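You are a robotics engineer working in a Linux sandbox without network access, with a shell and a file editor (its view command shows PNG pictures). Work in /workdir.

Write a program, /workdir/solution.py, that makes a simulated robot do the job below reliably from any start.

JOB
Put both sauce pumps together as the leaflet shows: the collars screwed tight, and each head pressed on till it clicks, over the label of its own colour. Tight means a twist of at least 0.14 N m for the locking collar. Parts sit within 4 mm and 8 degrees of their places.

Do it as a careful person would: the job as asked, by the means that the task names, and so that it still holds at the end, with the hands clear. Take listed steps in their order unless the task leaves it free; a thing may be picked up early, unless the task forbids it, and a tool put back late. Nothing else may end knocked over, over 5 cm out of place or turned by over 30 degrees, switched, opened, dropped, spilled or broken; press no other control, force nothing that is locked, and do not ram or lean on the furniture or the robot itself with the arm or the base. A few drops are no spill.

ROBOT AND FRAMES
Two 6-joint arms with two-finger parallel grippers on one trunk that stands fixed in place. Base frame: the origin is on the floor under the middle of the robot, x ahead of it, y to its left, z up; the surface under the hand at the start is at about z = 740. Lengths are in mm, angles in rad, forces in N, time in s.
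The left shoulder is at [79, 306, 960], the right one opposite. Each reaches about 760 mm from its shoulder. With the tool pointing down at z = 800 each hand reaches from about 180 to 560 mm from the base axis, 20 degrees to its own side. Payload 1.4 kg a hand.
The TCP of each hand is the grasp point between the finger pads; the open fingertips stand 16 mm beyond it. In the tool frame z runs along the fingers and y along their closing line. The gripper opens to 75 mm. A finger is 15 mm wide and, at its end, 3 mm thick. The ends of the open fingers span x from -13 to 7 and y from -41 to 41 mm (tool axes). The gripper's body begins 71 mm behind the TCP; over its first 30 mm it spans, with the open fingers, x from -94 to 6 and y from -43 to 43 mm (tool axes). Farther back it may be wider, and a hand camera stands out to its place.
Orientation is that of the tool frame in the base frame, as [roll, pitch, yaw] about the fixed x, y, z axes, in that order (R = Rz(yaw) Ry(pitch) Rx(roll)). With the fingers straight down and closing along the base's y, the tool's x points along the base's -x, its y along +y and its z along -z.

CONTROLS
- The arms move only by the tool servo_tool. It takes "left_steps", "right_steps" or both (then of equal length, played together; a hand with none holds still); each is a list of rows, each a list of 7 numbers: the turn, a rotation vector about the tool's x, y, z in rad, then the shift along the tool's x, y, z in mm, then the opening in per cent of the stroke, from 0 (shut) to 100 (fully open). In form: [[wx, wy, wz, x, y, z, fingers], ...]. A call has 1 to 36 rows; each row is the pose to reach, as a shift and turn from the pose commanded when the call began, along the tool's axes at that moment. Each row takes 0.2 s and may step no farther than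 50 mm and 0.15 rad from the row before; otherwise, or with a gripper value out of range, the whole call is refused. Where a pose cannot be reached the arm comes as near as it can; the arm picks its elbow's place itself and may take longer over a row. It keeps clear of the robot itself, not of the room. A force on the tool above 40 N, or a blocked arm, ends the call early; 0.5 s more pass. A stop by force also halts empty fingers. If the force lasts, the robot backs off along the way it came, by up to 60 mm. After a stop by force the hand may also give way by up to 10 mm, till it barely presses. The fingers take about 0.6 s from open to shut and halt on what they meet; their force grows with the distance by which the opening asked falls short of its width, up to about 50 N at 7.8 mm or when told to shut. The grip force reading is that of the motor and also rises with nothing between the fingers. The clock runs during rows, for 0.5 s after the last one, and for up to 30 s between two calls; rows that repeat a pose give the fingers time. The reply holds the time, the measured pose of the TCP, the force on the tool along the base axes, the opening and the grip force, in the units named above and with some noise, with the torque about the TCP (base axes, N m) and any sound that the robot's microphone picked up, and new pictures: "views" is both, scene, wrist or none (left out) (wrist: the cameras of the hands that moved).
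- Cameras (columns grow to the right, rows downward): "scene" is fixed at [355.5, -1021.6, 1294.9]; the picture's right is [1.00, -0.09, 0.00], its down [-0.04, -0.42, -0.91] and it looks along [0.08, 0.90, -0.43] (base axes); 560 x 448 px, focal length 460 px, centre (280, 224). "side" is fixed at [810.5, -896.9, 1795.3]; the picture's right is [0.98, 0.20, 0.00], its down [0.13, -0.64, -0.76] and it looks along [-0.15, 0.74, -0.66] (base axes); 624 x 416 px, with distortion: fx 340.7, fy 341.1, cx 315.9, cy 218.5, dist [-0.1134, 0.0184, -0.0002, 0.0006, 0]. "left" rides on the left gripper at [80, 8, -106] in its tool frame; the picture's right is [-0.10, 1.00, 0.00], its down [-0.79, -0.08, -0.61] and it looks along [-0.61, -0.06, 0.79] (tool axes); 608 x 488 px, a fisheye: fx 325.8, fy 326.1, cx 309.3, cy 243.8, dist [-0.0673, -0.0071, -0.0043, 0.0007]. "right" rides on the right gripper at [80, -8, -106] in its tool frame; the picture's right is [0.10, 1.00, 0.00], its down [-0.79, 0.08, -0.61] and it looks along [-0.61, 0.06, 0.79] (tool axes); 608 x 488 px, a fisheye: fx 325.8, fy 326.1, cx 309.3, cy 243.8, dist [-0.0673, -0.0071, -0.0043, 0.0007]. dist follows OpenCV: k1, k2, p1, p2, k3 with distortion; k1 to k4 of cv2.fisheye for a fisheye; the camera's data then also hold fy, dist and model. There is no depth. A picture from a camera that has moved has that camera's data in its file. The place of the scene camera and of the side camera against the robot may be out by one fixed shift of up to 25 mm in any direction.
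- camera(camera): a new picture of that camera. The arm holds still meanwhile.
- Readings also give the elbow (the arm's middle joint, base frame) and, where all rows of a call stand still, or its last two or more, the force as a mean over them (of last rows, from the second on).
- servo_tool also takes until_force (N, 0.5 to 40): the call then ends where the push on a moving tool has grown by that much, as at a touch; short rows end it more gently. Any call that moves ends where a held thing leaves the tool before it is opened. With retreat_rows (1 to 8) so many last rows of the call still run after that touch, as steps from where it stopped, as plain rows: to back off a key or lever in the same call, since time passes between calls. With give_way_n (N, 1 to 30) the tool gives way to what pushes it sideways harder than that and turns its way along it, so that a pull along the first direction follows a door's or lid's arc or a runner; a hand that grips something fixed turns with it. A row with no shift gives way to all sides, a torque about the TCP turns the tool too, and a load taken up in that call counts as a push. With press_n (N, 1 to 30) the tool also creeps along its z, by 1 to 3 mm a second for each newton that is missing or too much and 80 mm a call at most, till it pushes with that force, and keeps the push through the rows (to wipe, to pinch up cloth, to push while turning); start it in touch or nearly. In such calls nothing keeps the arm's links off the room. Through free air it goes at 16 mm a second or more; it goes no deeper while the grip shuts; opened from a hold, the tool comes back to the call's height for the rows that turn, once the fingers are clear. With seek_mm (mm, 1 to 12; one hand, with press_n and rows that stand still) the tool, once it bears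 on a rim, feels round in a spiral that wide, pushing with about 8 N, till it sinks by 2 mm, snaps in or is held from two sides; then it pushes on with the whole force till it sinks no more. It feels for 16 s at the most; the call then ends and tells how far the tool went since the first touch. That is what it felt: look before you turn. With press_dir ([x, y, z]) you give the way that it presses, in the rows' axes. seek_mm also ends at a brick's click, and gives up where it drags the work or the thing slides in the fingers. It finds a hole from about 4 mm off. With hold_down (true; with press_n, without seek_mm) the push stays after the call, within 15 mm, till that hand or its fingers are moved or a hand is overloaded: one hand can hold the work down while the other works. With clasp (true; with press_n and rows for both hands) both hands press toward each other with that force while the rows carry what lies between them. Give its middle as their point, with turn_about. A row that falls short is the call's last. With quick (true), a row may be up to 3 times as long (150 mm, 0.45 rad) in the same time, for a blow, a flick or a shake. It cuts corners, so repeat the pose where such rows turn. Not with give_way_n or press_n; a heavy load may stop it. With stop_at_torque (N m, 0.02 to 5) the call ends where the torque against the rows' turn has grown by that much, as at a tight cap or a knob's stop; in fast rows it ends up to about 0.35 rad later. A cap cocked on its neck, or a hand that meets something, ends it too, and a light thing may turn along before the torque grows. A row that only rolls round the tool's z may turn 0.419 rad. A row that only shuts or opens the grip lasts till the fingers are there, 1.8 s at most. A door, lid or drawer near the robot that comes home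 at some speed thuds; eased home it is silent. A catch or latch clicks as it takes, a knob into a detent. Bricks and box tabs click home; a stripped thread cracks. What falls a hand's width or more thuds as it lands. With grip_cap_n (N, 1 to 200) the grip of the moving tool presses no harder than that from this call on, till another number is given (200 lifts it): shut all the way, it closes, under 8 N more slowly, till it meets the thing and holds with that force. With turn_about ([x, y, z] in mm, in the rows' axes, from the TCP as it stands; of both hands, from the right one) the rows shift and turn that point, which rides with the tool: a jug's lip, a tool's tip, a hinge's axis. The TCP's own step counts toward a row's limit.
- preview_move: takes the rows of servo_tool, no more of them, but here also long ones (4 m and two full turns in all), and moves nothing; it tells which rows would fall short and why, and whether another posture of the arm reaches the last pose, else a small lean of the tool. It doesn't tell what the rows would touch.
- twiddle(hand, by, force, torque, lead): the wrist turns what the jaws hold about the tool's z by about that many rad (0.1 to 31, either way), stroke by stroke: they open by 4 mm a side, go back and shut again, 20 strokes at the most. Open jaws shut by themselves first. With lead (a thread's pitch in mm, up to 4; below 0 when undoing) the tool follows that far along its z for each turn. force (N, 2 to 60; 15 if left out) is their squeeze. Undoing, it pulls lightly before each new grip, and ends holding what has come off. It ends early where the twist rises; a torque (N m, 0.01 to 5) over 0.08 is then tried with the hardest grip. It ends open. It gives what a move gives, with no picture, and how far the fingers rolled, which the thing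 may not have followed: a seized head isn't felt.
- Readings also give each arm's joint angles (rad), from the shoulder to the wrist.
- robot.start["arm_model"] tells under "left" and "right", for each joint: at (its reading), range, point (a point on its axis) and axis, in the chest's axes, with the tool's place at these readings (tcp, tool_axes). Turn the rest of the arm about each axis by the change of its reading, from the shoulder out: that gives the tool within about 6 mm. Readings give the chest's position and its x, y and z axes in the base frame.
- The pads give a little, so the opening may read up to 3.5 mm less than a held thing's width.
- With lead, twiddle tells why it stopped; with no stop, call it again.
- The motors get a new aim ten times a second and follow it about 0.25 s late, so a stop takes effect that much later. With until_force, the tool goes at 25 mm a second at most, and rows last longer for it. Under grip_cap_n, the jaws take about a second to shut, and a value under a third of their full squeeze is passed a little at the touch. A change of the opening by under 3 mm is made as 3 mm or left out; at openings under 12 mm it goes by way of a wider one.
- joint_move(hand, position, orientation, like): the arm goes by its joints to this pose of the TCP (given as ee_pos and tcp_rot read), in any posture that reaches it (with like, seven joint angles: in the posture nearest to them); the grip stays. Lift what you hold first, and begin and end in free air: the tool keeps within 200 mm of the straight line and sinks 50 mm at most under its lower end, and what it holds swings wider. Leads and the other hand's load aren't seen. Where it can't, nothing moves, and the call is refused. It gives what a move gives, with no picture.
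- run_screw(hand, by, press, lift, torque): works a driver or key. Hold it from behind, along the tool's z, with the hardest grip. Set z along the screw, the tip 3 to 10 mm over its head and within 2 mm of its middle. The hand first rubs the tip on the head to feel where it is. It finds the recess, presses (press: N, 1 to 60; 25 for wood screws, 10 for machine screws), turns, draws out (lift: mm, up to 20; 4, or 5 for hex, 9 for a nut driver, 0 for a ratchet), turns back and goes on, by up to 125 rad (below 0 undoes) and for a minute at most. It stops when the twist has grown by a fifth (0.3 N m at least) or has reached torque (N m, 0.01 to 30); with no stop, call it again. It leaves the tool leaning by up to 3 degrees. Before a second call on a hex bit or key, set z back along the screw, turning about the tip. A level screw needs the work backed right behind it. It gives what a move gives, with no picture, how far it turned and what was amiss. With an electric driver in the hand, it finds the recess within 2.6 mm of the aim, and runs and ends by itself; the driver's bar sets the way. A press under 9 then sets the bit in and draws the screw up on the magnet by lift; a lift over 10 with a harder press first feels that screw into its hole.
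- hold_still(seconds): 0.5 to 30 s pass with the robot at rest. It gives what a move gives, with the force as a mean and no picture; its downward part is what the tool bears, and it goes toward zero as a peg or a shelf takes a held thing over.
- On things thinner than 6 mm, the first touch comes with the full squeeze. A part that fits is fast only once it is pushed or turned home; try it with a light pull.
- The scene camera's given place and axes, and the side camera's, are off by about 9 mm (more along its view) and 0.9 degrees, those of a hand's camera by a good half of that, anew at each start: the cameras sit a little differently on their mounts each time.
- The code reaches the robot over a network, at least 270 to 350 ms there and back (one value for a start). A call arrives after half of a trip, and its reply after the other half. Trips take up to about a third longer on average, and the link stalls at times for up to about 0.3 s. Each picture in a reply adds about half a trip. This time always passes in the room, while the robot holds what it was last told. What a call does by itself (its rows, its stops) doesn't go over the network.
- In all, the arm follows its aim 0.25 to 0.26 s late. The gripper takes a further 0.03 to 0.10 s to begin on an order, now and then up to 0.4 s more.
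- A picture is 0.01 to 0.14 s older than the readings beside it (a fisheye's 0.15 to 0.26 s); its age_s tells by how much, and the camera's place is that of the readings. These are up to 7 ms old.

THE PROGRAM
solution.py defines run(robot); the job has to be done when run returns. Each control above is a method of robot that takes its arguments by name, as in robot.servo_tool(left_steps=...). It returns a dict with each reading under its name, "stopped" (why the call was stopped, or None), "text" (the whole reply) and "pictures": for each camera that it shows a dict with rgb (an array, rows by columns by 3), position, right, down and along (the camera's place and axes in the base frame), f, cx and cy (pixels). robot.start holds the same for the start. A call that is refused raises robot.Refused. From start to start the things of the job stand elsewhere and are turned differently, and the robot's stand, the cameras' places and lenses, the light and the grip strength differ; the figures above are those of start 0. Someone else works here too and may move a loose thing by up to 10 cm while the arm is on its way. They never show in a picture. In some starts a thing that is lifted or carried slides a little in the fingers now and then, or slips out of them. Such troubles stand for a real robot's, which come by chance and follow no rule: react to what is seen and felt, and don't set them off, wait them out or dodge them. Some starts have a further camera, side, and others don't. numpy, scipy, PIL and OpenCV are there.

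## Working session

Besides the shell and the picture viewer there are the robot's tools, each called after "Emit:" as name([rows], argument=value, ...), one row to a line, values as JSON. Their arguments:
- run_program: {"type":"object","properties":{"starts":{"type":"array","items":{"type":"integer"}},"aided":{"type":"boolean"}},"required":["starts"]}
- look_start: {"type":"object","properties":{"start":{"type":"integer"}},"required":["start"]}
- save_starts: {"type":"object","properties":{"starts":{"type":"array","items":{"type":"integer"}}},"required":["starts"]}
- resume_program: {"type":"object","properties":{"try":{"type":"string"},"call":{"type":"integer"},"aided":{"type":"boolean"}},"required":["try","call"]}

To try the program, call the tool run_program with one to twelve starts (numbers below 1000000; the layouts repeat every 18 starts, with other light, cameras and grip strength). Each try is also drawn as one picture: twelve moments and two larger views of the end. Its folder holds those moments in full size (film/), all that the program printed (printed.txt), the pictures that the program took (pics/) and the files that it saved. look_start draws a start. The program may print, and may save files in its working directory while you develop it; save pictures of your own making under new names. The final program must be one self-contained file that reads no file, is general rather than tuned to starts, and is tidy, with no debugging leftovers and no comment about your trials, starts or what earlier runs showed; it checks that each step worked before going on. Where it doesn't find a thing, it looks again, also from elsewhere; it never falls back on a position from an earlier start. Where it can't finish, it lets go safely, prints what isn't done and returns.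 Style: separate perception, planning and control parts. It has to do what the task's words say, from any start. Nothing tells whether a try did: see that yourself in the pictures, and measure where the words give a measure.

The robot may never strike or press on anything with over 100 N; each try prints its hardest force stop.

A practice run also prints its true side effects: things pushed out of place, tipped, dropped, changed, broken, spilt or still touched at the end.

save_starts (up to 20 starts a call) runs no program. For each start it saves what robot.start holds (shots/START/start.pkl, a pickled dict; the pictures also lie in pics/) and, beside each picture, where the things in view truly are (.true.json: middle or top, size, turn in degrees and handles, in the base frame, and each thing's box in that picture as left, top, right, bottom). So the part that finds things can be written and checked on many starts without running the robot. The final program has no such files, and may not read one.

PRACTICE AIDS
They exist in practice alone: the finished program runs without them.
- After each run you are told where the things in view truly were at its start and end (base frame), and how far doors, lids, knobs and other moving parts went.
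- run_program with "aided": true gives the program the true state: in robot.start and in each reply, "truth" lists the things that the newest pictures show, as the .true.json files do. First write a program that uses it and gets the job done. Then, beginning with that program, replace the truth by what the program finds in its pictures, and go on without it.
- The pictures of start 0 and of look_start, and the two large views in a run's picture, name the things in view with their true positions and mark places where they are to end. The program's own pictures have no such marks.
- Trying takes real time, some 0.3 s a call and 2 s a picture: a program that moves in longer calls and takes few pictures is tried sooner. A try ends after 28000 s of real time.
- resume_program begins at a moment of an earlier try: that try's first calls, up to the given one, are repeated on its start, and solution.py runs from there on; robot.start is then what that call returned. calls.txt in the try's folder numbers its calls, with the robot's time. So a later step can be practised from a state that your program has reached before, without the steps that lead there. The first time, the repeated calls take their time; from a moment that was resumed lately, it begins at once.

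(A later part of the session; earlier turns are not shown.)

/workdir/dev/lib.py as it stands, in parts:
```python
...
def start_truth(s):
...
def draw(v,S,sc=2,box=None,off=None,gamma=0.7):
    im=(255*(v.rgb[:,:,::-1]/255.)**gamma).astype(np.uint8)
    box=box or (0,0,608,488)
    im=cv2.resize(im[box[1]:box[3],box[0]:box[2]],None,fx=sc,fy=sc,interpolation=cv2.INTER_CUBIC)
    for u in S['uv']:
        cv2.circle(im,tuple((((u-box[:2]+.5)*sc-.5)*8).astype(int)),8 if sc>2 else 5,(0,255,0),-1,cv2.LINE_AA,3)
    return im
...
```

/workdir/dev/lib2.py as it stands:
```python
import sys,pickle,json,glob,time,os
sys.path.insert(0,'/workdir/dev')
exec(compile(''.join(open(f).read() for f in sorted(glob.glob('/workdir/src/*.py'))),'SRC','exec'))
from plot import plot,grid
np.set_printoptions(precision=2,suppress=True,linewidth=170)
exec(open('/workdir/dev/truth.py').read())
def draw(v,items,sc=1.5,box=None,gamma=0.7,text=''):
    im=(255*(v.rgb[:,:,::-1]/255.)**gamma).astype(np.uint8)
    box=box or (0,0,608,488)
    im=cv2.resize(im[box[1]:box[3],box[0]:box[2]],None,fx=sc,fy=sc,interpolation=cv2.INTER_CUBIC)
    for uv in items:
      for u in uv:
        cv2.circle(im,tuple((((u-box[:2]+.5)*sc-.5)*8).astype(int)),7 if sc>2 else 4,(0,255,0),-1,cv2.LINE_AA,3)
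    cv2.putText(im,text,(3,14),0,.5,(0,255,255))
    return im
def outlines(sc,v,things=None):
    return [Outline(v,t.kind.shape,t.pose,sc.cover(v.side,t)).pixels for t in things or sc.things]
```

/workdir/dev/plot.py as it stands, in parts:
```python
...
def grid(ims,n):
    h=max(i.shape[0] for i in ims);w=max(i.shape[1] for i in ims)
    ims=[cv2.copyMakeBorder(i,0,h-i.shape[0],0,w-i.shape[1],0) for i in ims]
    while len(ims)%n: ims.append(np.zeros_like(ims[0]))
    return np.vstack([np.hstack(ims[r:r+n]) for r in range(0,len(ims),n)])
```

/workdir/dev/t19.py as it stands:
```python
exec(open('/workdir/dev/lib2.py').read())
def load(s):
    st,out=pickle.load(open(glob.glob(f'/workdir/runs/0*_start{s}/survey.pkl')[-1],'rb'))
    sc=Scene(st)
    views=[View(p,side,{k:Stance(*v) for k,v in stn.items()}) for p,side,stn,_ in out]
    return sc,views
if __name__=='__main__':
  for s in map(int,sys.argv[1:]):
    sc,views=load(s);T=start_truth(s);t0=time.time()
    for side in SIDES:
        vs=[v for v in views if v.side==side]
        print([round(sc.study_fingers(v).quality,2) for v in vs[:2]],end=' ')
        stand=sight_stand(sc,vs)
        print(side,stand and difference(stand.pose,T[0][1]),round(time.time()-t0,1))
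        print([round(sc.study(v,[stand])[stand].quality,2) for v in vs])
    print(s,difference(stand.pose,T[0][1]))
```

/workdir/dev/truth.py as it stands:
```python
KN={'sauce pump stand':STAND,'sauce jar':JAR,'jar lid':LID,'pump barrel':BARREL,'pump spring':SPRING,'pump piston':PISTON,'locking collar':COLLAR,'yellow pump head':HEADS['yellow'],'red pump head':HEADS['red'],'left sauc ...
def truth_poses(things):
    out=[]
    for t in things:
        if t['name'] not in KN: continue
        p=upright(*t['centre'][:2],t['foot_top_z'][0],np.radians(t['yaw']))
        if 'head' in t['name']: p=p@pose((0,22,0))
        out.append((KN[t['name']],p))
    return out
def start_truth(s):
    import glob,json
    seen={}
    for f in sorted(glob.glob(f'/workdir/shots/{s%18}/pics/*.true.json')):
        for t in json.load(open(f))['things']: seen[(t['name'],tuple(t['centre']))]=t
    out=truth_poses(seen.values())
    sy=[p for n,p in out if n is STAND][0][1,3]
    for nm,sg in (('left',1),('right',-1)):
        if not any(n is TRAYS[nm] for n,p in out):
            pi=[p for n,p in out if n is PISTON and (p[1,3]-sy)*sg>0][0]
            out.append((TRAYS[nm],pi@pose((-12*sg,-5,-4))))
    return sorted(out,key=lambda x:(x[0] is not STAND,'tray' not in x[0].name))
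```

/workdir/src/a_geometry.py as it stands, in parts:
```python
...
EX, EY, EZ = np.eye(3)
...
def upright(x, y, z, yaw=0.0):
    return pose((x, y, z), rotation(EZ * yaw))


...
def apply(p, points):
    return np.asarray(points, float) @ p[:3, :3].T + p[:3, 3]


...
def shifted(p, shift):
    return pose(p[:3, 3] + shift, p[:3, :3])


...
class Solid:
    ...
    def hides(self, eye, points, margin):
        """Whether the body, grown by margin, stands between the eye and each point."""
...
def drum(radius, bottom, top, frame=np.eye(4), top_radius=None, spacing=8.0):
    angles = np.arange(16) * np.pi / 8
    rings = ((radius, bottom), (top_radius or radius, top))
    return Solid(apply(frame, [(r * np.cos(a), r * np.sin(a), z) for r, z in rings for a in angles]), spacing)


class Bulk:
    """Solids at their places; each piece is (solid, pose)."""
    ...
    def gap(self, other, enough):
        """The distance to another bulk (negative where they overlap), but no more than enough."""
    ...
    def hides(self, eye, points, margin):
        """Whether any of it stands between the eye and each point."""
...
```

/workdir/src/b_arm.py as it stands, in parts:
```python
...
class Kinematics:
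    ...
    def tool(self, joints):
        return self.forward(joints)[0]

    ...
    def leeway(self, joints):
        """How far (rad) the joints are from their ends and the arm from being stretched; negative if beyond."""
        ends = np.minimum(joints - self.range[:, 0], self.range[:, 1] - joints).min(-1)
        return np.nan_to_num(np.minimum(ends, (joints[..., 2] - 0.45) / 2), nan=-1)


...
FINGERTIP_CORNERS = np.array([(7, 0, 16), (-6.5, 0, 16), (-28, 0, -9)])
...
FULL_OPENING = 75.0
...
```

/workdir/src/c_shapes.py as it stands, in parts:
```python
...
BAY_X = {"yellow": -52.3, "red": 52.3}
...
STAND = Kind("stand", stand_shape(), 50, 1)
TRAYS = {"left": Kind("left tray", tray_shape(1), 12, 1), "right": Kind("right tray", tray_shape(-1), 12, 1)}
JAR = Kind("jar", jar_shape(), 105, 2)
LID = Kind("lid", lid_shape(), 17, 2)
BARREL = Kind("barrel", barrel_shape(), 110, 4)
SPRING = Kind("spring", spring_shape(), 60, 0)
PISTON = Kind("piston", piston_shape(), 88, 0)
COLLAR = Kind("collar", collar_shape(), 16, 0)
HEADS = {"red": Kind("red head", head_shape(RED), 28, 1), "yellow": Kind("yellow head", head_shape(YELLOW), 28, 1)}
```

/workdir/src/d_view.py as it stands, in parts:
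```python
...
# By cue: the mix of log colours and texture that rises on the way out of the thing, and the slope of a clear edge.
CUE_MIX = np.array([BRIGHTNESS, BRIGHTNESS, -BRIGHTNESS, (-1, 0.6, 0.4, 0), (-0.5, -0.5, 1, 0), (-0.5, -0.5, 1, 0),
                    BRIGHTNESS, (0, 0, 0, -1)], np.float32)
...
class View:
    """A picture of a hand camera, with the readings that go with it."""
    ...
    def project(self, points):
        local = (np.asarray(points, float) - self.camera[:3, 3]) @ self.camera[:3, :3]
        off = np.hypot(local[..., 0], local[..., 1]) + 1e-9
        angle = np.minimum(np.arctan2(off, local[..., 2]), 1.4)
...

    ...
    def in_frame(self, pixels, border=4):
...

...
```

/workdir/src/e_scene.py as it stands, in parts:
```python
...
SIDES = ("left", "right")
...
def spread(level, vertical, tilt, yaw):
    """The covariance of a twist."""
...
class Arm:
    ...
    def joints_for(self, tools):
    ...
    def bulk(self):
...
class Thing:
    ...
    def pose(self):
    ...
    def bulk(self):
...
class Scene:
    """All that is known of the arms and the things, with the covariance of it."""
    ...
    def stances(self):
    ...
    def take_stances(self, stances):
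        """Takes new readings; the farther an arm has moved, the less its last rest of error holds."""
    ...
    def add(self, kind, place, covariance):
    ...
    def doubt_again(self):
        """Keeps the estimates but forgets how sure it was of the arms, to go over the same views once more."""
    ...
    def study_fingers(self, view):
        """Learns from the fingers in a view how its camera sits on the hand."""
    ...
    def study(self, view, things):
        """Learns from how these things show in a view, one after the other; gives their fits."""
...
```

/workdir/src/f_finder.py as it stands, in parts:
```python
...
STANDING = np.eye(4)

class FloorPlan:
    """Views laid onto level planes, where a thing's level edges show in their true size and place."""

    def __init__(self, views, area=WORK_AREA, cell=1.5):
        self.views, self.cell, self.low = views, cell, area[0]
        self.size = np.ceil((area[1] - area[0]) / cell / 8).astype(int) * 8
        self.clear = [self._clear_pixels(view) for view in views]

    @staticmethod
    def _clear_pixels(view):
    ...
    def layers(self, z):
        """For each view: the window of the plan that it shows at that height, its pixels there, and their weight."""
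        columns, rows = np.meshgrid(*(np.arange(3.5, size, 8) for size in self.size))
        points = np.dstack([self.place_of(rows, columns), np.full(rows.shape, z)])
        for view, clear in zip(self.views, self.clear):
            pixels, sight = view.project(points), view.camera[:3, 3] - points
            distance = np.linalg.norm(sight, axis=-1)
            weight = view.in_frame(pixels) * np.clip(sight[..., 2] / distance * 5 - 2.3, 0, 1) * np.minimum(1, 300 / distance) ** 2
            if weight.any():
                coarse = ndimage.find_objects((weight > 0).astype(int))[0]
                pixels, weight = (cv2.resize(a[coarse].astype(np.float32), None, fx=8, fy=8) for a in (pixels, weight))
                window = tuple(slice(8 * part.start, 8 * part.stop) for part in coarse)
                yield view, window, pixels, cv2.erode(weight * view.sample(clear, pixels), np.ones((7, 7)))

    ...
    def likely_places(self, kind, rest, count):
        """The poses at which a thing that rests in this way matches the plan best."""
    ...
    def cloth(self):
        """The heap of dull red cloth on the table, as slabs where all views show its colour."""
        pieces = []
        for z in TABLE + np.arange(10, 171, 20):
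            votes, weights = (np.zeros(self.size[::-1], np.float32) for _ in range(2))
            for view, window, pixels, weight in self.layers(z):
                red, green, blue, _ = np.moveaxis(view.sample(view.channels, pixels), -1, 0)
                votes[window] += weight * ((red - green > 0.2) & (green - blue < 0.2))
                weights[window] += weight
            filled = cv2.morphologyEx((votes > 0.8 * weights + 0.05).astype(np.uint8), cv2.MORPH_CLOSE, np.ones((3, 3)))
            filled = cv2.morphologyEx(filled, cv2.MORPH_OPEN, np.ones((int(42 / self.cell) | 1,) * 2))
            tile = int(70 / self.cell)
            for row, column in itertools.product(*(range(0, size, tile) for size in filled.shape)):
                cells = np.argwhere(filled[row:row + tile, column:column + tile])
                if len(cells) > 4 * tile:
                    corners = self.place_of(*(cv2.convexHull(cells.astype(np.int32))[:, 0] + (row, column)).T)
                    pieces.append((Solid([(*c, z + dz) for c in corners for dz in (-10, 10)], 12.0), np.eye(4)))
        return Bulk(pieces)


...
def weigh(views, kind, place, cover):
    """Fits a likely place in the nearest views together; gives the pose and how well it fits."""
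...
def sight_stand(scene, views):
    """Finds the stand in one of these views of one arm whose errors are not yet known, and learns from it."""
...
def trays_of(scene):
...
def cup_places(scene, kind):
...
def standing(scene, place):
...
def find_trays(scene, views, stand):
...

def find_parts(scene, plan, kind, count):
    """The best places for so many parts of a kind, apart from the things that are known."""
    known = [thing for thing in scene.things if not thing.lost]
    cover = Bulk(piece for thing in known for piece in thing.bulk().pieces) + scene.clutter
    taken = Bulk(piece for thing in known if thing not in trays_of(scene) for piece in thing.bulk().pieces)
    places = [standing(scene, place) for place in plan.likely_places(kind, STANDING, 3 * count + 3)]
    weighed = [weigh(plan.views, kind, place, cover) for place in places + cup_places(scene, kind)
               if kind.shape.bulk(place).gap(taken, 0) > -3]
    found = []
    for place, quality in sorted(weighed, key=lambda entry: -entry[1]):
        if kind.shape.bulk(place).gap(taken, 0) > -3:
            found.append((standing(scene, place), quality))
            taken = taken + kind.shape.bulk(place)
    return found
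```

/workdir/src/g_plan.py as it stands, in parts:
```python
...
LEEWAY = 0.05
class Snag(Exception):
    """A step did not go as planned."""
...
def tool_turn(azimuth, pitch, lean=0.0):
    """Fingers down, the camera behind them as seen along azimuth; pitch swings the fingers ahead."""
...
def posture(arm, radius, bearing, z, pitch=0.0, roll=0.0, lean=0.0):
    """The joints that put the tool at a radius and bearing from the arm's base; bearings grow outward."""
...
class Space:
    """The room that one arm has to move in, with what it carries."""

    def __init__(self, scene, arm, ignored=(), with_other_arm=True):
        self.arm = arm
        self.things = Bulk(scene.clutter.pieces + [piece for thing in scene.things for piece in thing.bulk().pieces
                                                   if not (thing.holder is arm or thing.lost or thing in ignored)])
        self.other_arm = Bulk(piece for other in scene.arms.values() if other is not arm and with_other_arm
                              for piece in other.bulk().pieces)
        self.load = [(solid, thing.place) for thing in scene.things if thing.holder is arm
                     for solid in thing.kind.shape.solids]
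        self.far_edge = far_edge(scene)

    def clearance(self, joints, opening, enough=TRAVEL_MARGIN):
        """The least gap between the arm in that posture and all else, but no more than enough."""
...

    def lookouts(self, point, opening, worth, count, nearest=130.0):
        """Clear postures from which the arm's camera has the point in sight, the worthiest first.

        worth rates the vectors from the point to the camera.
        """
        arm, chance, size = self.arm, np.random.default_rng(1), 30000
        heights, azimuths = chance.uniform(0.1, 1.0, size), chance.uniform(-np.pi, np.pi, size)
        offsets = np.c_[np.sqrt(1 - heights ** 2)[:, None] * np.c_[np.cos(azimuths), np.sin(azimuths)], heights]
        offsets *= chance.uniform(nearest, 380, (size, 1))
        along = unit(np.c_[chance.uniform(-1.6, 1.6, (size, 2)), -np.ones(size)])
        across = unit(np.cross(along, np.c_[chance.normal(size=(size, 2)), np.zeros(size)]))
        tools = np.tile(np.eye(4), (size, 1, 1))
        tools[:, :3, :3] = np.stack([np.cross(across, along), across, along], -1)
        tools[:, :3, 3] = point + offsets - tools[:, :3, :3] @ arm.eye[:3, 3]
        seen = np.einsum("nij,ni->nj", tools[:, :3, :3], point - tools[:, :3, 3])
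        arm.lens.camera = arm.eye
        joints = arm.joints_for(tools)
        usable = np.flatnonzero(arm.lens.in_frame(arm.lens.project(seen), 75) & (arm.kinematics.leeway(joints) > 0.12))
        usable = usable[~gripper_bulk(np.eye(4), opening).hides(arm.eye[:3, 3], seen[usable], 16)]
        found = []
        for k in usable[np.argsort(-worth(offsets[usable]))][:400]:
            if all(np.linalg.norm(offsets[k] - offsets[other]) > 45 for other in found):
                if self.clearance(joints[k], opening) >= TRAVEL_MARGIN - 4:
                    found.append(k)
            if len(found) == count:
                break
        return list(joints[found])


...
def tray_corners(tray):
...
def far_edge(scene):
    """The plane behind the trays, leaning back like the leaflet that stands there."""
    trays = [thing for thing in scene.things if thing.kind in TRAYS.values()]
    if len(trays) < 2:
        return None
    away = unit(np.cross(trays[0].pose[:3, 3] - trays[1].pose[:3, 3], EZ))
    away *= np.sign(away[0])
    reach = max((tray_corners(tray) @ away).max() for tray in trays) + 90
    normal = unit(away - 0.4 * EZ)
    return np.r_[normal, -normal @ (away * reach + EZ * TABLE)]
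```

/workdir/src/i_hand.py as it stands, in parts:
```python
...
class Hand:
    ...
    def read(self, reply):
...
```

```bash
cd /workdir && python - <<'EOF'
import re
p='src/d_view.py';s=open(p).read()
s=s.replace("""(-1, 0.6, 0.4, 0), (-0.5, -0.5, 1, 0), (-0.5, -0.5, 1, 0),""","""(-0.9, 1.15, -0.25, 0), (0.15, -0.95, 0.8, 0), (-0.5, -0.5, 1, 0),""")
open(p,'w').write(s)
p='src/f_finder.py';s=open(p).read()
i=s.index("def find_parts(")
s=s[:i]+'''def find_parts(scene, plan, kind, count):
    """Places for parts of a kind with how well they fit, the best first, apart from the things that are known."""
    known = [thing for thing in scene.things if not thing.lost]
    cover = Bulk(piece for thing in known for piece in thing.bulk().pieces) + scene.clutter
    taken = [(thing.kind, thing.pose) for thing in known if thing not in trays_of(scene)]

    def vacant(place):
        return all(np.linalg.norm((place - other)[:2, 3]) > 15 and kind.shape.bulk(place).gap(sort.shape.bulk(other), 0) > -3
                   for sort, other in taken)

    places = [standing(scene, place) for place in plan.likely_places(kind, STANDING, 3 * count + 3)]
    weighed = [weigh(plan.views, kind, place, cover) for place in filter(vacant, places + cup_places(scene, kind))]
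    found = []
    for place, quality in sorted(weighed, key=lambda entry: -entry[1]):
        if vacant(place):
            found.append((standing(scene, place), quality))
            taken.append((kind, place))
    return found
'''
open(p,'w').write(s)
EOF
cat > dev/t22.py <<'EOF'
exec(open('/workdir/dev/t19.py').read().split("if __name__")[0])
s=int(sys.argv[1]);sc,views=load(s)
cv2.imwrite('v/a.jpg',grid([draw(v,[],0.62) for v in views[8:]],4))
EOF
python dev/t22.py 3
```

```text
(no output)
```

View /workdir/v/a.jpg

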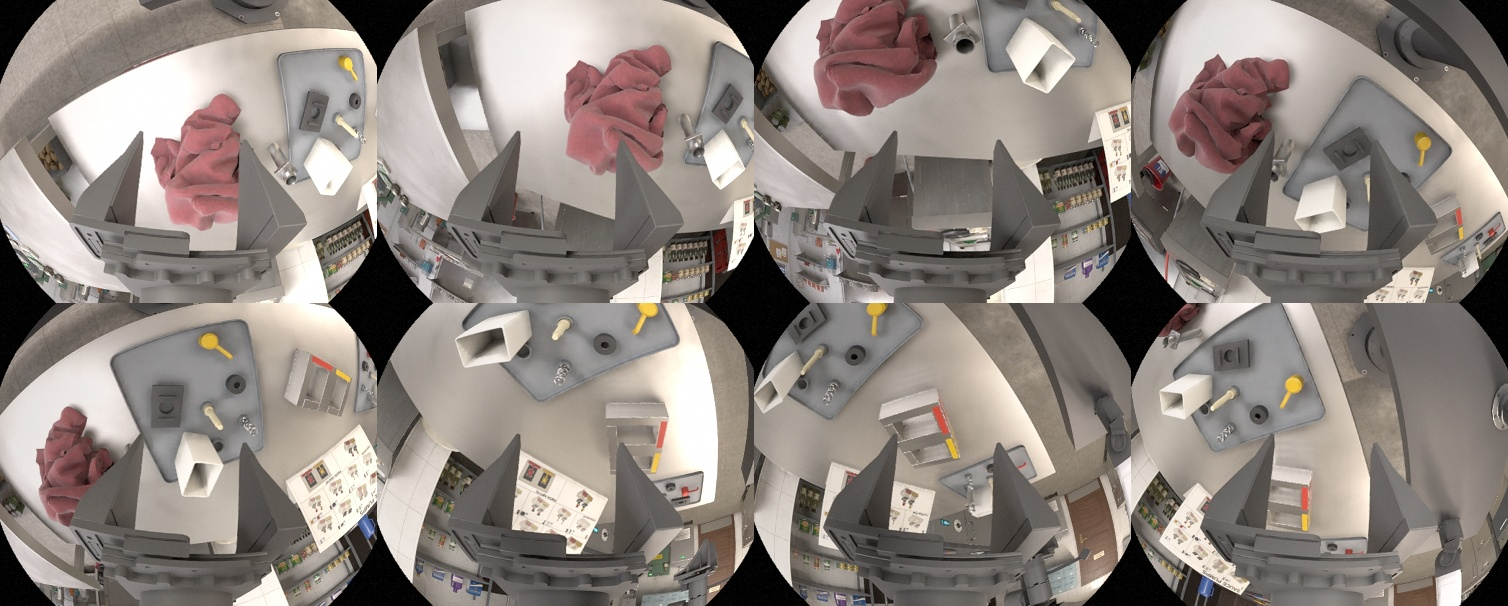

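```bash
cd /workdir && sed -i 's/views\[8:\]/views[:8]/' dev/t22.py && python dev/t22.py 3; python - <<'EOF'
exec(open('/workdir/dev/lib2.py').read())
for s in range(18):
    T=start_truth(s)
    print(s,[ (k.name[:4],int(p[0,3]),int(p[1,3])) for k,p in T if k in (JAR,BARREL,STAND)])
EOF
```

```text
0 [('stan', 361, -27), ('jar', 498, 384), ('barr', 502, 300), ('jar', 506, -378), ('barr', 299, -495)]
1 [('stan', 428, 91), ('jar', 564, 483), ('barr', 575, 400), ('jar', 532, -351), ('barr', 517, -266)]
2 [('stan', 482, 136), ('jar', 535, 492), ('barr', 554, 411), ('jar', 516, -297), ('barr', 376, -312)]
3 [('stan', 473, 201), ('jar', 566, 638), ('barr', 574, 555), ('jar', 544, -171), ('barr', 489, -294)]
4 [('stan', 352, 39), ('jar', 487, 442), ('barr', 500, 360), ('jar', 455, -343), ('barr', 503, -263)]
5 [('stan', 430, 150), ('jar', 496, 529), ('barr', 519, 449), ('jar', 453, -303), ('barr', 489, -220)]
6 [('stan', 319, 22), ('jar', 429, 442), ('barr', 452, 361), ('jar', 448, -346), ('barr', 408, -258)]
7 [('stan', 298, 181), ('jar', 434, 619), ('barr', 448, 537), ('jar', 438, -195), ('barr', 415, -282)]
8 [('stan', 386, 75), ('jar', 433, 430), ('barr', 465, 353), ('jar', 438, -345), ('barr', 398, -436)]
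9 [('stan', 375, 181), ('jar', 582, 602), ('barr', 593, 519), ('jar', 538, -245), ('barr', 534, -343)]
10 [('stan', 471, 129), ('jar', 589, 493), ('barr', 598, 410), ('jar', 556, -306), ('barr', 583, -385)]
11 [('stan', 394, 97), ('jar', 478, 440), ('barr', 507, 361), ('jar', 479, -404), ('barr', 494, -321)]
12 [('stan', 353, 135), ('jar', 470, 588), ('barr', 494, 508), ('jar', 468, -248), ('barr', 502, -164)]
13 [('stan', 363, 66), ('jar', 454, 373), ('barr', 461, 290), ('jar', 412, -426), ('barr', 462, -329)]
14 [('stan', 333, 34), ('jar', 505, 430), ('barr', 523, 349), ('jar', 511, -351), ('barr', 469, -275)]
15 [('stan', 335, 7), ('jar', 519, 427), ('barr', 525, 344), ('jar', 460, -347), ('barr', 368, -439)]
16 [('stan', 394, 83), ('jar', 557, 519), ('barr', 581, 439), ('jar', 379, -428), ('barr', 556, -334)]
17 [('stan', 359, 62), ('jar', 516, 472), ('barr', 526, 390), ('jar', 513, -335), ('barr', 391, -443)]
```

View /workdir/v/a.jpg

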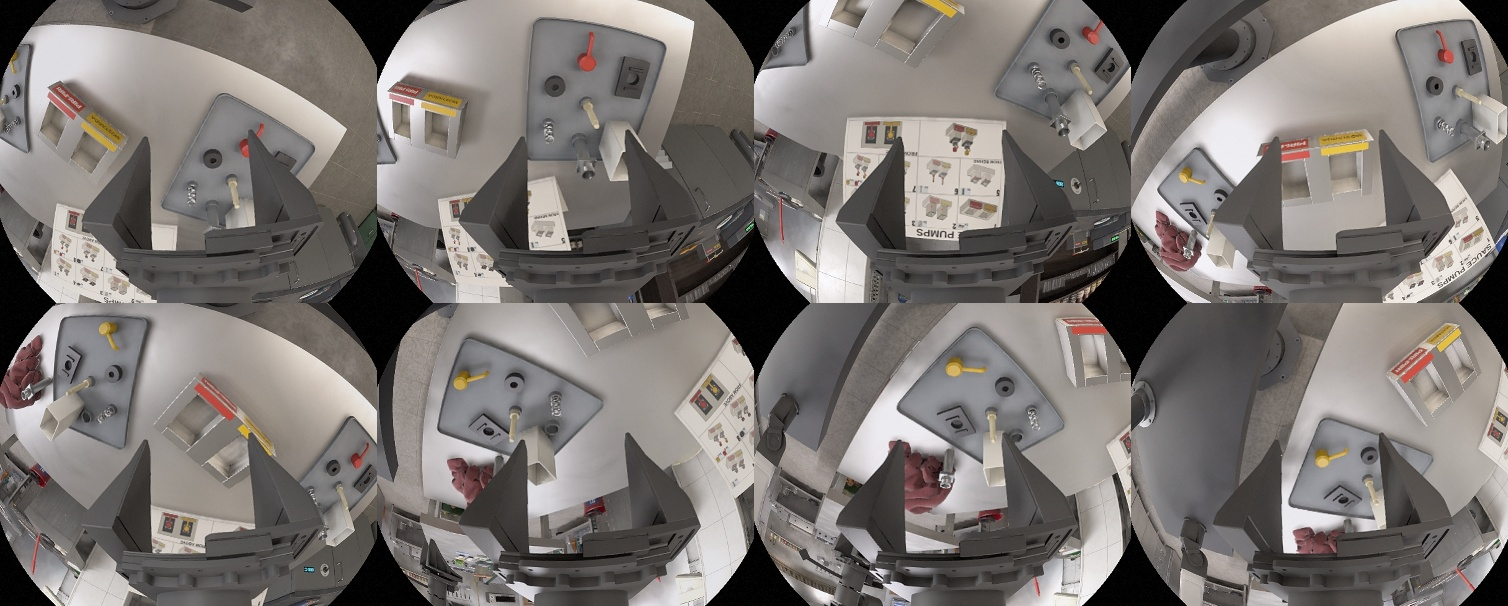

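```bash
cd /workdir && cat > /tmp/k.py <<'EOF'
exec(open('/workdir/dev/lib2.py').read())
d=pickle.load(open('shots/0/start.pkl','rb'));sc=Scene(d)
a=sc.arms['left'];k=a.kinematics
print(k.wrist,k.range,k.points,k.axes,sep='\n')
for z in (760,850,900,950,1000,1050):
    print(z,[max([r for r in range(200,800,5) if k.leeway(posture(a,r,0,z,p))>0.05] or [0]) for p in (-.5,-.25,0,.25,.5,.75,1.0)],[min([r for r in range(100,800,5) if k.leeway(posture(a,r,0,z,p))>0.05] or [0]) for p in (-.5,-.25,0,.25,.5,.75,1.0)])
T=start_truth(0)
for kk,p in T: sc.add(kk,p,spread(1,.3,.003,.01))
S=Space(sc,a);t=time.time()
for i in range(50): S.clearance(posture(a,350,0,800,0),40)
print((time.time()-t)/50)
t=time.time();S.lookouts(np.array([361,-27,860.]),75,lambda o:-o[:,2],2);print(time.time()-t)
EOF
OMP_NUM_THREADS=1 python /tmp/k.py; tail -5 runs/011_start0/calls.txt | cut -c1-200
```

```text
[ -44.03    0.06 -166.3 ]
[[-2.58  3.02]
 [-1.54  2.06]
 [ 0.03  3.05]
 [-1.54  1.54]
 [ 0.03  3.11]
 [-2.06  2.06]]
[[  60.2   300.1   919.2 ]
 [  80.16  300.1   960.1 ]
 [  80.22  300.1  1224.07]
 [ 325.16  300.1  1284.08]
 [ 325.23  300.1  1210.07]
 [ 325.23  300.1  1210.07]]
[[ 0.  0. -1.]
 [ 0.  1.  0.]
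 [ 0.  1. -0.]
 [ 0.  1. -0.]
 [ 1. -0. -0.]
 [ 0.  0.  1.]]
760 [355, 425, 480, 540, 605, 660, 705] [100, 100, 100, 125, 190, 250, 300]
850 [305, 395, 465, 525, 590, 650, 705] [100, 100, 100, 100, 100, 130, 280]
900 [255, 355, 445, 510, 575, 640, 695] [100, 100, 100, 100, 100, 110, 175]
950 [0, 285, 405, 490, 555, 620, 680] [0, 100, 100, 100, 100, 100, 150]
1000 [0, 0, 330, 455, 525, 595, 660] [0, 0, 120, 100, 100, 100, 120]
1050 [0, 0, 0, 390, 490, 565, 635] [0, 0, 0, 150, 100, 100, 120]
0.0019388723373413087
0.035395145416259766
32 62.9 s servo_tool
33 63.2 s camera
34 65.8 s servo_tool
35 66.1 s camera
36 71.2 s servo_tool
```

```bash
cd /workdir && python - <<'EOF'
p='src/f_finder.py';s=open(p).read()
s=s.replace('''class FloorPlan:
''','''def worth_of_sight(sight):
    """How much a camera tells of a point, from the vector to it: more from near and from above."""
    distance = np.linalg.norm(sight, axis=-1)
    return np.clip(sight[..., 2] / distance * 5 - 2.3, 0, 1) * np.minimum(1, 300 / distance) ** 2


def sight_of(views, points):
    """How well some views together show each point."""
    return sum((view.in_frame(view.project(points), 40) * ~view.cover.hides(view.camera[:3, 3], points, 10)
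                * worth_of_sight(view.camera[:3, 3] - points) for view in views), np.zeros(len(points)))


class FloorPlan:
''',1)
s=s.replace('''            pixels, sight = view.project(points), view.camera[:3, 3] - points
            distance = np.linalg.norm(sight, axis=-1)
            weight = view.in_frame(pixels) * np.clip(sight[..., 2] / distance * 5 - 2.3, 0, 1) * np.minimum(1, 300 / distance) ** 2
''','''            pixels = view.project(points)
            weight = view.in_frame(pixels) * worth_of_sight(view.camera[:3, 3] - points)
''')
s=s.replace("np.arange(10, 171, 20)","np.arange(12.5, 165, 25)").replace("for dz in (-10, 10)","for dz in (-12.5, 12.5)")
s=s.replace('''            tile = int(70 / self.cell)
''','''            filled = cv2.erode(filled, np.ones((int(10 / self.cell) | 1,) * 2))
            tile = int(70 / self.cell)
''')
s+='''

def learn_layout(scene, views):
    """Finds the stand and the trays in the first views of both arms, and with them the arms' errors."""
    stand = None
    for side in SIDES:
        own = [view for view in views if view.side == side]
        for view in own[:2]:
            scene.study_fingers(view)
        stand = sight_stand(scene, own) or stand
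        for view in own:
            scene.study(view, scene.things)
    if stand:
        find_trays(scene, views, stand)
        review(scene, views)
    return stand


def review(scene, views):
    """Goes over all views once more, so that each one's camera is placed by all that is known by now."""
    present = scene.stances()
    for view in views:
        scene.study(view, scene.things)
    scene.doubt_again()
    for side in SIDES:
        for view in [view for view in views if view.side == side][:2]:
            scene.study_fingers(view)
    for view in views:
        scene.study(view, scene.things)
    scene.take_stances(present)
'''
open(p,'w').write(s)

p='src/g_plan.py';s=open(p).read()
s=s.replace('''    def __init__(self, scene, arm, ignored=(), with_other_arm=True):''','''    def __init__(self, scene, arm, ignored=(), with_other_arm=True, reserved=Bulk()):''')
s=s.replace('''                              for piece in other.bulk().pieces)
''','''                              for piece in other.bulk().pieces) + reserved
''')
s=s.replace('''    def lookouts(self, point, opening, worth, count, nearest=130.0):
        """Clear postures from which the arm's camera has the point in sight, the worthiest first.
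''','''    def lookouts(self, point, opening, worth, count, cover=Bulk(), nearest=130.0):
        """Clear postures from which the arm's camera has the point in sight past the cover, the worthiest first.
''')
s=s.replace('''        found = []
        for k in usable[np.argsort(-worth(offsets[usable]))][:400]:''','''        usable = usable[~cover.hides(point, point + offsets[usable], 7)]
        found = []
        for k in usable[np.argsort(-worth(offsets[usable]))][:400]:''')
s=s.replace("trays = [thing for thing in scene.things if thing.kind in TRAYS.values()]\n","trays = trays_of(scene)\n")
open(p,'w').write(s)
EOF
cat > src/h_grips.py <<'EOF'


# ======================================================================
# Planning: grips, and which arm takes a part where
# ======================================================================

# Where the fingertips go over a part's foot, its width between the pads, the squeeze, and the sides to take it from.
Hold = namedtuple("Hold", "height width force azimuths")
ALL_ROUND = np.arange(24) * np.pi / 12
ACROSS = np.array([1, -1]) * np.pi / 2
BESIDE_SPOUT = (ACROSS[:, None] + np.pi / 2 + np.arange(-3, 4) * np.pi / 12).ravel() + np.pi / 2
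HOLDS = {JAR: Hold(80, 57.4, 18, ACROSS), LID: Hold(6, 57.6, 25, ACROSS), BARREL: Hold(91, 26, 30, ALL_ROUND),
         SPRING: Hold(44, 17.6, 15, ALL_ROUND), PISTON: Hold(56, 12.4, 25, ALL_ROUND),
         COLLAR: Hold(3, 37.6, 25, ALL_ROUND), **{kind: Hold(6, 29.6, 45, BESIDE_SPOUT) for kind in HEADS.values()}}
PAD = np.array([-1.0, 0, 10])
PITCHES = np.radians([0, 10, 20, 30, 40, 50, -10, -20, -30, -40])
SPARE_OPENING = 22.0
RELEASE_OPENING = 12.0

# The tool's pose in the part's frame, the pose that the part is taken to, and what that costs.
Leg = namedtuple("Leg", "arm grip goal cost")


def grip_of(kind, azimuth, pitch):
    turn = tool_turn(azimuth, pitch)
    lowest = ((FINGERTIP_CORNERS - PAD) @ turn[2]).min()
    return pose(EZ * (HOLDS[kind].height - lowest) - turn @ PAD, turn)


def alike_poses(kind, place):
    """All poses in which an upright part looks the same."""
    count = kind.folds or len(ALL_ROUND)
    return np.array([place @ upright(0, 0, 0, 2 * np.pi * k / count) for k in range(count)])


class Stop:
    """Prices tool poses at which an arm takes or leaves a part, coming from so many mm above."""

    def __init__(self, scene, arm, part, rise, spare, ignored=()):
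        self.arm, self.rise = arm, rise
        self.opening = min(HOLDS[part.kind].width + spare, FULL_OPENING)
        self.space = Space(scene, arm, (part, *ignored), with_other_arm=False)
        self.space.load = []
        self.known = {}

    def strain(self, tools):
        """Grows as the joints near their ends; infinite beyond."""
        raised = tools.copy()
        raised[..., 2, 3] += self.rise
        joints = self.arm.joints_for(tools)
        leeway = np.minimum(self.arm.kinematics.leeway(joints), self.arm.kinematics.leeway(self.arm.joints_for(raised)))
        return np.where(leeway > LEEWAY, 0.12 / np.maximum(leeway, LEEWAY) + 0.05 * joints[..., 5] ** 2, np.inf)

    def crowding(self, tool):
        """Grows as the arm nears other things; infinite where it would touch them."""
        key = tool.round(3).tobytes()
        if key not in self.known:
            gap = min(self.space.clearance(self.arm.joints_for(shifted(tool, EZ * up)), self.opening, 12)
                      for up in (0, min(self.rise, 30)))
            self.known[key] = ((12 - gap) / 5) ** 2 if gap > 1 else np.inf
        return self.known[key]


def best_leg(kind, place, taking, goals, leaving, grips=None):
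    """The cheapest way for an arm to take a part from a place to one of some goals, or None."""
    if grips is None:
        grips = np.array([grip_of(kind, azimuth, pitch) for azimuth in HOLDS[kind].azimuths for pitch in PITCHES])
    starts, ends = place @ grips, goals @ grips[:, None]
    slants = np.arccos(np.clip(-starts[:, 2, 2], -1, 1)) ** 2 + np.arccos(np.clip(-grips[:, 2, 2], -1, 1)) ** 2
    costs = (2.5 * slants + (taking.strain(starts) if taking else 0))[:, None] + leaving.strain(ends)
    best = None
    for k, g in zip(*np.unravel_index(np.argsort(costs, axis=None), costs.shape)):
        if costs[k, g] >= (best.cost if best else np.inf):
            break
        cost = costs[k, g] + (taking.crowding(starts[k]) if taking else 0)
        cost += leaving.crowding(ends[k, g]) if cost < np.inf else 0
        if cost < (best.cost if best else np.inf):
            best = Leg(leaving.arm, grips[k], goals[g], cost)
    return best


def free_spots(scene, part, count):
    """Clear, level places between and on the trays, the nearest to both arms first."""
    corners = np.vstack([tray_corners(tray) for tray in trays_of(scene)])[:, :2]
    edges = ConvexHull(corners).equations
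    grid = np.array(list(itertools.product(*(np.arange(low, high, 25) for low, high in zip(corners.min(0), corners.max(0))))))
    grid = grid[(grid @ edges[:, :2].T + edges[:, 2]).max(1) < -45]
    reach = np.max([np.linalg.norm(grid - arm.kinematics.base[:2], axis=1) for arm in scene.arms.values()], axis=0)
    others = Space(scene, scene.arms["left"], (part,)).things
    room = drum(55, 0, 110)
    spots = []
    for x, y in grid[np.argsort(reach)]:
        spot = standing(scene, upright(x, y, 0))
        if all(np.linalg.norm((spot - other)[:2, 3]) > 40 for other in spots) and Bulk([(room, spot)]).gap(others, 1) > 0:
            spots.append(spot)
        if len(spots) == count:
            break
    return spots


def lift_for(kind):
    """How far an open hand starts above its grip on a part."""
    return kind.height - HOLDS[kind].height + 12


def plan_leg(scene, part, seat, rise, ignored, arms=None):
    """The next leg on a part's way to its seat, and whether it ends there; if not, it ends at a spot to change grip."""
    kind, goals = part.kind, alike_poses(part.kind, seat)
    taking = {arm: Stop(scene, arm, part, lift_for(kind), SPARE_OPENING) for arm in scene.arms.values()}
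    seating = {arm: Stop(scene, arm, part, rise, RELEASE_OPENING, ignored) for arm in arms or scene.arms.values()}

    def cheapest(legs):
        return min(filter(None, legs), key=lambda leg: leg.cost, default=None)

    direct = cheapest(best_leg(kind, part.pose, taking[arm], goals, seating[arm]) for arm in seating)
    best, least = direct, direct.cost if direct else np.inf
    if least > 7:
        turns = np.arange(0, 2 * np.pi / kind.folds, np.pi / 6) if kind.folds else [0]
        for spot, yaw in itertools.product(free_spots(scene, part, 6), turns):
            spot = spot @ upright(0, 0, 0, yaw)
            second = cheapest(best_leg(kind, spot, taking[arm], goals, seating[arm]) for arm in seating)
            if second and second.cost + 3 < least:
                first = cheapest(best_leg(kind, part.pose, stop, alike_poses(kind, spot), stop) for stop in taking.values())
                if first and first.cost + second.cost + 2 < least:
                    best, least = first, first.cost + second.cost + 2
    if best is None:
        raise Snag(f"no grip takes the {kind.name} to its place")
    return best, best is direct
EOF
cat > dev/t23.py <<'EOF'
exec(open('/workdir/dev/lib2.py').read())
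print(np.degrees(BESIDE_SPOUT))
for s in map(int,sys.argv[1:]):
    d=pickle.load(open(f'shots/{s}/start.pkl','rb'));sc=Scene(d)
    for k,p in start_truth(s): sc.add(k,p,spread(1,.3,.003,.01))
    stand=sc.things[0];t0=time.time()
    bays={c:stand.pose@pose((x,0,0)) for c,x in BAY_X.items()}
    left_bay=max(bays,key=lambda c:bays[c][1,3])
    o=[]
    for kind,z,rise in ((JAR,3,62),(LID,102.2,20),(BARREL,36,95),(SPRING,106,55),(PISTON,99,62),(COLLAR,136,65),(None,176,28)):
        for c in bays:
            if kind: part=[t for t in sc.things if t.kind is kind and not hasattr(t,'done')];part=(max if (c==left_bay if os.environ.get('NEAR') else c=='red') else min)(part,key=lambda t:t.pose[1,3])
            else: part=[t for t in sc.things if t.kind is HEADS[c]][0]
            seat=bays[c]@pose((0,0,z))
            try:
                leg,direct=plan_leg(sc,part,seat,rise,[t for t in sc.things if getattr(t,'done',0)==c])
                o.append('%s%s%d:%.0f'%('' if direct else '*',leg.arm.side[0],round(np.degrees(np.arcsin(leg.grip[2,0])*-1)),leg.cost))
            except Snag as e: o.append('NONE')
            part.place=seat;part.done=c
    print(s,' '.join(o),round(time.time()-t0))
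EOF
export OMP_NUM_THREADS=1 OPENBLAS_NUM_THREADS=1; (NEAR=1 python dev/t23.py $(seq 0 17) > /tmp/a.txt 2>&1 & python dev/t23.py $(seq 0 17) > /tmp/b.txt 2>&1; wait); cat /tmp/a.txt /tmp/b.txt
```

```text
[225. 240. 255. 270. 285. 300. 315.  45.  60.  75.  90. 105. 120. 135.]
0 l10:1 r10:1 l0:1 r10:1 l10:1 r20:1 l10:1 r10:1 l10:1 r10:1 l10:1 r10:1 r0:4 l-20:2 0
1 l20:2 r30:2 l0:1 r30:2 l20:1 r40:3 l10:1 r30:3 l10:1 r40:3 l10:1 r30:3 r30:3 l20:2 0
2 *r10:1 l20:1 NONE l10:1 r40:3 l20:2 r30:3 l20:1 r40:3 l20:1 l30:2 l20:1 l30:2 l-20:2 1
3 l40:4 l50:5 l10:1 l40:3 l30:2 r40:4 l20:1 l30:2 l20:1 l30:2 l10:1 l10:1 l0:2 l10:1 0
4 r10:1 l10:1 r10:1 l0:1 r20:1 l10:1 r20:1 l10:1 r20:1 l10:1 r10:1 l10:1 r20:3 l10:1 0
5 l10:1 r40:3 l0:1 *r10:2 l10:1 r40:4 l10:1 l30:2 l10:1 l40:3 l10:1 l20:1 r40:3 l20:1 1
6 l10:1 r0:1 l0:1 r0:1 l10:1 r10:1 l10:1 r10:1 l10:1 r10:1 l10:1 r10:1 r20:2 l10:1 0
7 r30:2 l10:1 r30:6 l0:1 r30:2 l10:1 l10:1 l10:1 l20:1 l10:1 l10:1 l0:1 l10:1 l0:1 0
8 l10:1 r10:1 l0:1 r0:2 l20:1 r20:1 l10:1 r20:1 l20:1 r20:1 l10:1 r20:1 r-30:3 l10:1 0
9 r40:3 l40:3 r30:3 l10:1 r30:2 l30:2 r30:2 l20:1 r30:2 l10:1 l20:1 l10:1 r-30:4 l0:1 0
10 *r20:1 l30:2 NONE l10:1 r30:3 l30:2 r30:2 l20:1 r30:2 l20:1 r30:2 l20:1 r40:3 l-20:2 1
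11 l10:1 r20:1 l0:1 r10:3 l20:1 r20:2 l10:1 r20:1 l20:1 r20:1 l10:1 r20:1 r-30:4 l10:1 0
12 r20:1 l20:1 r10:1 l0:0 r20:2 l10:1 r20:1 l10:1 r20:1 l10:1 l10:1 l10:1 l0:2 l0:1 0
13 r10:1 l10:1 r10:4 l0:1 r20:1 l10:1 r10:1 l10:1 r20:1 l10:1 r10:1 l10:1 r10:1 l-10:1 0
14 r10:1 l10:1 NONE l0:1 r10:1 l10:1 r10:1 l10:1 r10:1 l10:1 r10:1 l10:1 r10:2 l0:1 1
15 l10:1 r0:1 l10:1 r10:1 l20:1 r10:1 l10:1 r10:1 l10:1 r10:1 l10:1 r10:1 r-20:2 l10:1 0
16 l30:2 r10:1 l10:1 r40:3 l20:2 r20:1 l20:1 r20:1 l20:1 r20:1 l10:1 r20:1 l40:3 l10:1 0
17 r10:1 l10:1 r20:1 l0:1 r10:1 l10:1 r10:1 l10:1 r10:1 l10:1 r10:1 l10:1 r10:1 l0:2 0
[225. 240. 255. 270. 285. 300. 315.  45.  60.  75.  90. 105. 120. 135.]
0 r10:1 l20:1 r0:0 l10:1 r10:1 l20:2 r10:1 l20:1 r10:1 l20:1 r10:1 l20:1 r0:4 l-20:2 0
1 r20:2 l20:2 r20:2 l0:1 r30:2 l20:2 r30:2 l20:1 r30:2 l20:1 r30:2 l20:1 r30:3 l20:2 0
2 *r10:1 l20:1 NONE l10:1 r40:3 l20:2 r30:3 l20:1 r40:3 l20:1 l30:2 l20:1 l30:2 l-20:2 1
3 l50:5 l40:4 l40:3 l10:1 *r10:1 l30:2 l30:2 l20:1 l30:2 l20:1 l20:1 l10:1 l0:2 l10:1 1
4 r10:1 l10:1 r10:1 l0:1 r20:1 l10:1 r20:1 l10:1 r20:1 l10:1 r10:1 l10:1 r20:3 l10:1 0
5 r30:2 l10:1 r30:5 l0:1 r40:3 l20:1 l30:2 l20:1 l40:3 l20:1 l20:1 l20:1 r40:3 l20:1 0
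6 r0:1 l10:1 r0:1 l0:1 r20:1 l10:1 r20:1 l10:1 r20:1 l10:1 r20:1 l10:1 r20:2 l10:1 0
7 r30:2 l10:1 r30:6 l0:1 r30:2 l10:1 l10:1 l10:1 l20:1 l10:1 l10:1 l0:1 l10:1 l0:1 0
8 r30:2 l10:1 *r0:1 l0:1 r30:2 l10:1 r30:2 l10:1 r30:2 l10:1 l20:2 l10:1 r-30:3 l10:1 1
9 r40:3 l40:3 r30:3 l10:1 r30:2 l30:2 r30:2 l20:1 r30:2 l10:1 l20:1 l10:1 r-30:4 l0:1 0
10 *r20:1 l30:2 NONE l10:1 r30:3 l30:2 r30:2 l20:1 r30:2 l20:1 r30:2 l20:1 r40:3 l-20:2 1
11 r30:3 l10:1 r30:5 l0:0 r40:3 l10:1 r30:2 l10:1 r40:3 l10:1 r30:3 l10:1 r-30:4 l10:1 0
12 r20:1 l20:1 r10:1 l0:0 r20:2 l10:1 r20:1 l10:1 r20:1 l10:1 l10:1 l10:1 l0:2 l0:1 0
13 r10:1 l10:1 r10:4 l0:1 r20:1 l10:1 r10:1 l10:1 r20:1 l10:1 r10:1 l10:1 r10:1 l-10:1 0
14 r10:1 l10:1 NONE l0:1 r10:1 l10:1 r10:1 l10:1 r10:1 l10:1 r10:1 l10:1 r10:2 l0:1 1
15 r10:1 l10:1 r10:1 l0:1 r20:1 l10:1 r20:1 l10:1 r20:1 l10:1 r20:1 l10:1 r-20:2 l10:1 0
16 r50:5 l30:2 r40:4 l0:1 r40:3 l20:2 r30:3 l10:1 r40:3 l10:1 r30:3 l10:1 l40:3 l10:1 0
17 r10:1 l10:1 r20:1 l0:1 r10:1 l10:1 r10:1 l10:1 r10:1 l10:1 r10:1 l10:1 r10:1 l0:2 0
```

```bash
cd /workdir && cat > dev/t24.py <<'EOF'
exec(open('/workdir/dev/lib2.py').read())
ims=[]
for s in map(int,sys.argv[1:]):
    T=start_truth(s);im=np.full((520,480,3),255,np.uint8)
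    tr=[p for k,p in T if k is TRAYS['right']][0]
    f=lambda P:np.c_[240-(P[:,1]-tr[1,3]+40)*1.0,260-(P[:,0]-tr[0,3])*1.0].astype(np.int32)
    for k,p in T:
        for sol in k.shape.solids:
            cv2.polylines(im,[cv2.convexHull(f(apply(p,sol.points)))],True,(0,0,255) if k is LID else (0,0,0),1,cv2.LINE_AA)
    cv2.putText(im,str(s),(5,20),0,.7,(0,0,0));ims.append(im[60:460])
cv2.imwrite('v/a.png',grid(ims,3))
EOF
python dev/t24.py 2 10 14 7 13 5
```

```text
(no output)
```

View /workdir/v/a.png

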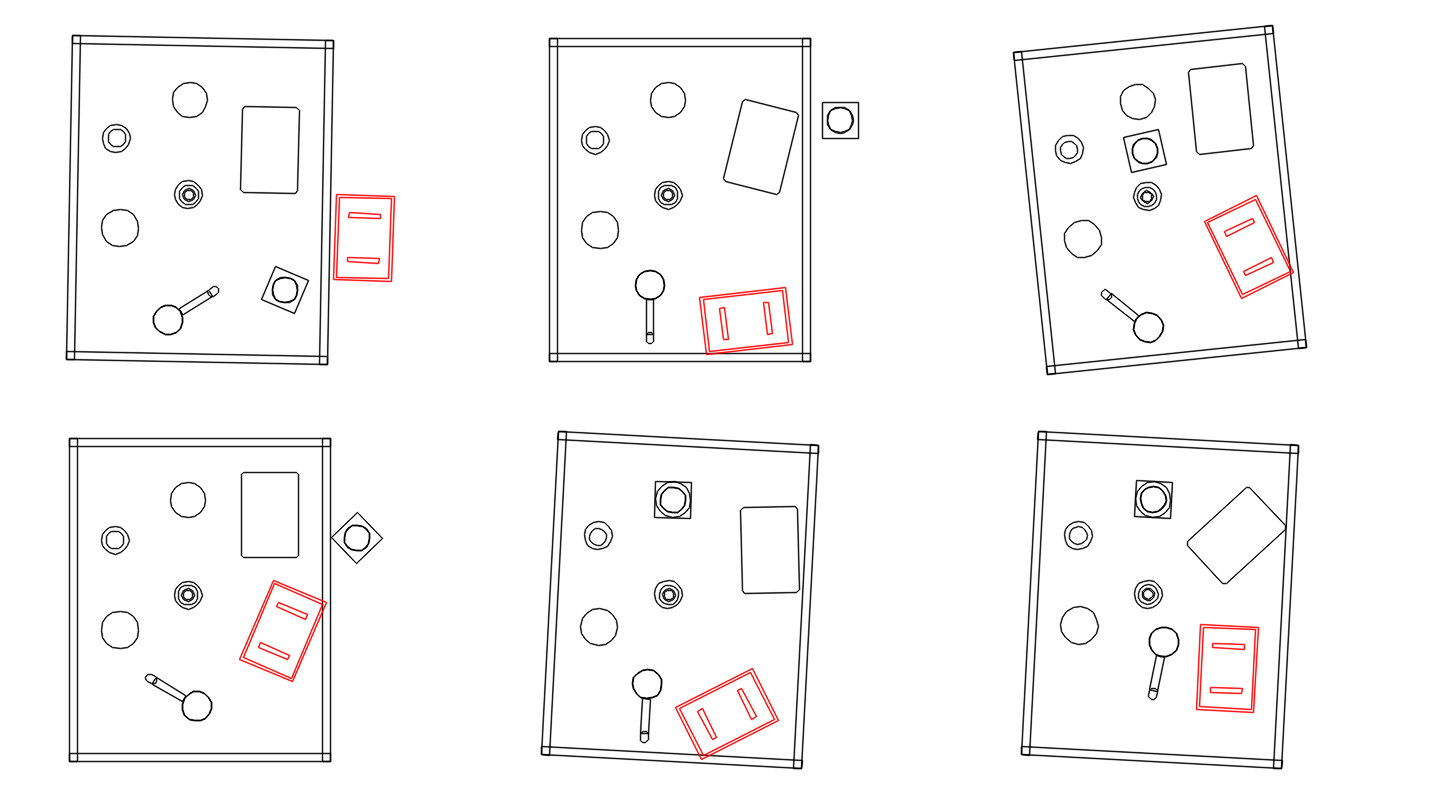

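```bash
cd /workdir && cat > dev/t25.py <<'EOF'
exec(open('/workdir/dev/lib2.py').read())
O=pickle.load(open('dev/views0.pkl','rb'))+pickle.load(open('dev/views1.pkl','rb'))
cams,B,D,intr=pickle.load(open('dev/ba.pkl','rb'))
kind={'lid':LID,'collar':COLLAR,'barrel':BARREL,'head':HEADS['red'],'piston':PISTON}[sys.argv[1]]
L=[]
for o,c in zip(O,cams):
    for k,p in start_truth(o['st']) if o['st'] not in [] else []:
        if k is kind:
            d=c[:3,3]-apply(p,EZ*kind.height*.7);r=np.linalg.norm(d)
            if r<260: L.append((r*(1+float(sys.argv[2])*d[2]/r),o,c,p))
L.sort(key=lambda x:x[0]);ims=[]
for _,o,c,p in L:
    v=View(o['pic'],o['side'],None);v.camera=c;u=v.project(apply(p,EZ*kind.height*.7))
    if not v.in_frame(u,70) or u[1]>330: continue
    b=(int(u[0])-70,int(u[1])-55,int(u[0])+70,int(u[1])+55)
    ims.append(draw(v,[],3.4,b,0.55))
    if len(ims)==6: break
cv2.imwrite('v/a.jpg',grid(ims,3))
EOF
python dev/t25.py lid 1.5; python - <<'EOF'
import json
for s in (10,14,2):
  for t in json.load(open(f'/workdir/shots/{s}/pics/000_scene.true.json'))['things']:
    if 'lid' in t['name'] or 'right' in t['name']: print(s,{k:v for k,v in t.items() if k!='box'})
EOF
```

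```text
10 {'name': 'jar lid', 'centre': [440.0, 504.0, 754.0], 'size': [58.0, 86.0, 21.0], 'yaw': -94.0, 'tilt': 0, 'foot_top_z': [744.0, 765.0]}
10 {'name': 'jar lid', 'centre': [382.0, -291.0, 754.0], 'size': [58.0, 86.0, 21.0], 'yaw': -173.0, 'tilt': 0, 'foot_top_z': [744.0, 765.0]}
14 {'name': 'jar lid', 'centre': [355.0, 424.0, 754.0], 'size': [58.0, 86.0, 21.0], 'yaw': -88.0, 'tilt': 0, 'foot_top_z': [744.0, 765.0]}
14 {'name': 'jar lid', 'centre': [373.0, -379.0, 754.0], 'size': [58.0, 86.0, 21.0], 'yaw': -64.0, 'tilt': 0, 'foot_top_z': [744.0, 765.0]}
14 {'name': 'right sauce pump tray', 'centre': [420.0, -290.0, 749.0], 'size': [265.0, 325.0, 18.0], 'yaw': -84.0, 'tilt': 0, 'foot_top_z': [740.0, 758.0]}
2 {'name': 'jar lid', 'centre': [385.0, 484.0, 754.0], 'size': [58.0, 86.0, 21.0], 'yaw': -87.0, 'tilt': 0, 'foot_top_z': [744.0, 765.0]}
2 {'name': 'jar lid', 'centre': [428.0, -391.0, 750.0], 'size': [58.0, 86.0, 21.0], 'yaw': -92.0, 'tilt': 0, 'foot_top_z': [740.0, 761.0]}
2 {'name': 'right sauce pump tray', 'centre': [466.0, -227.0, 749.0], 'size': [265.0, 325.0, 18.0], 'yaw': -91.0, 'tilt': 0, 'foot_top_z': [740.0, 758.0]}
```

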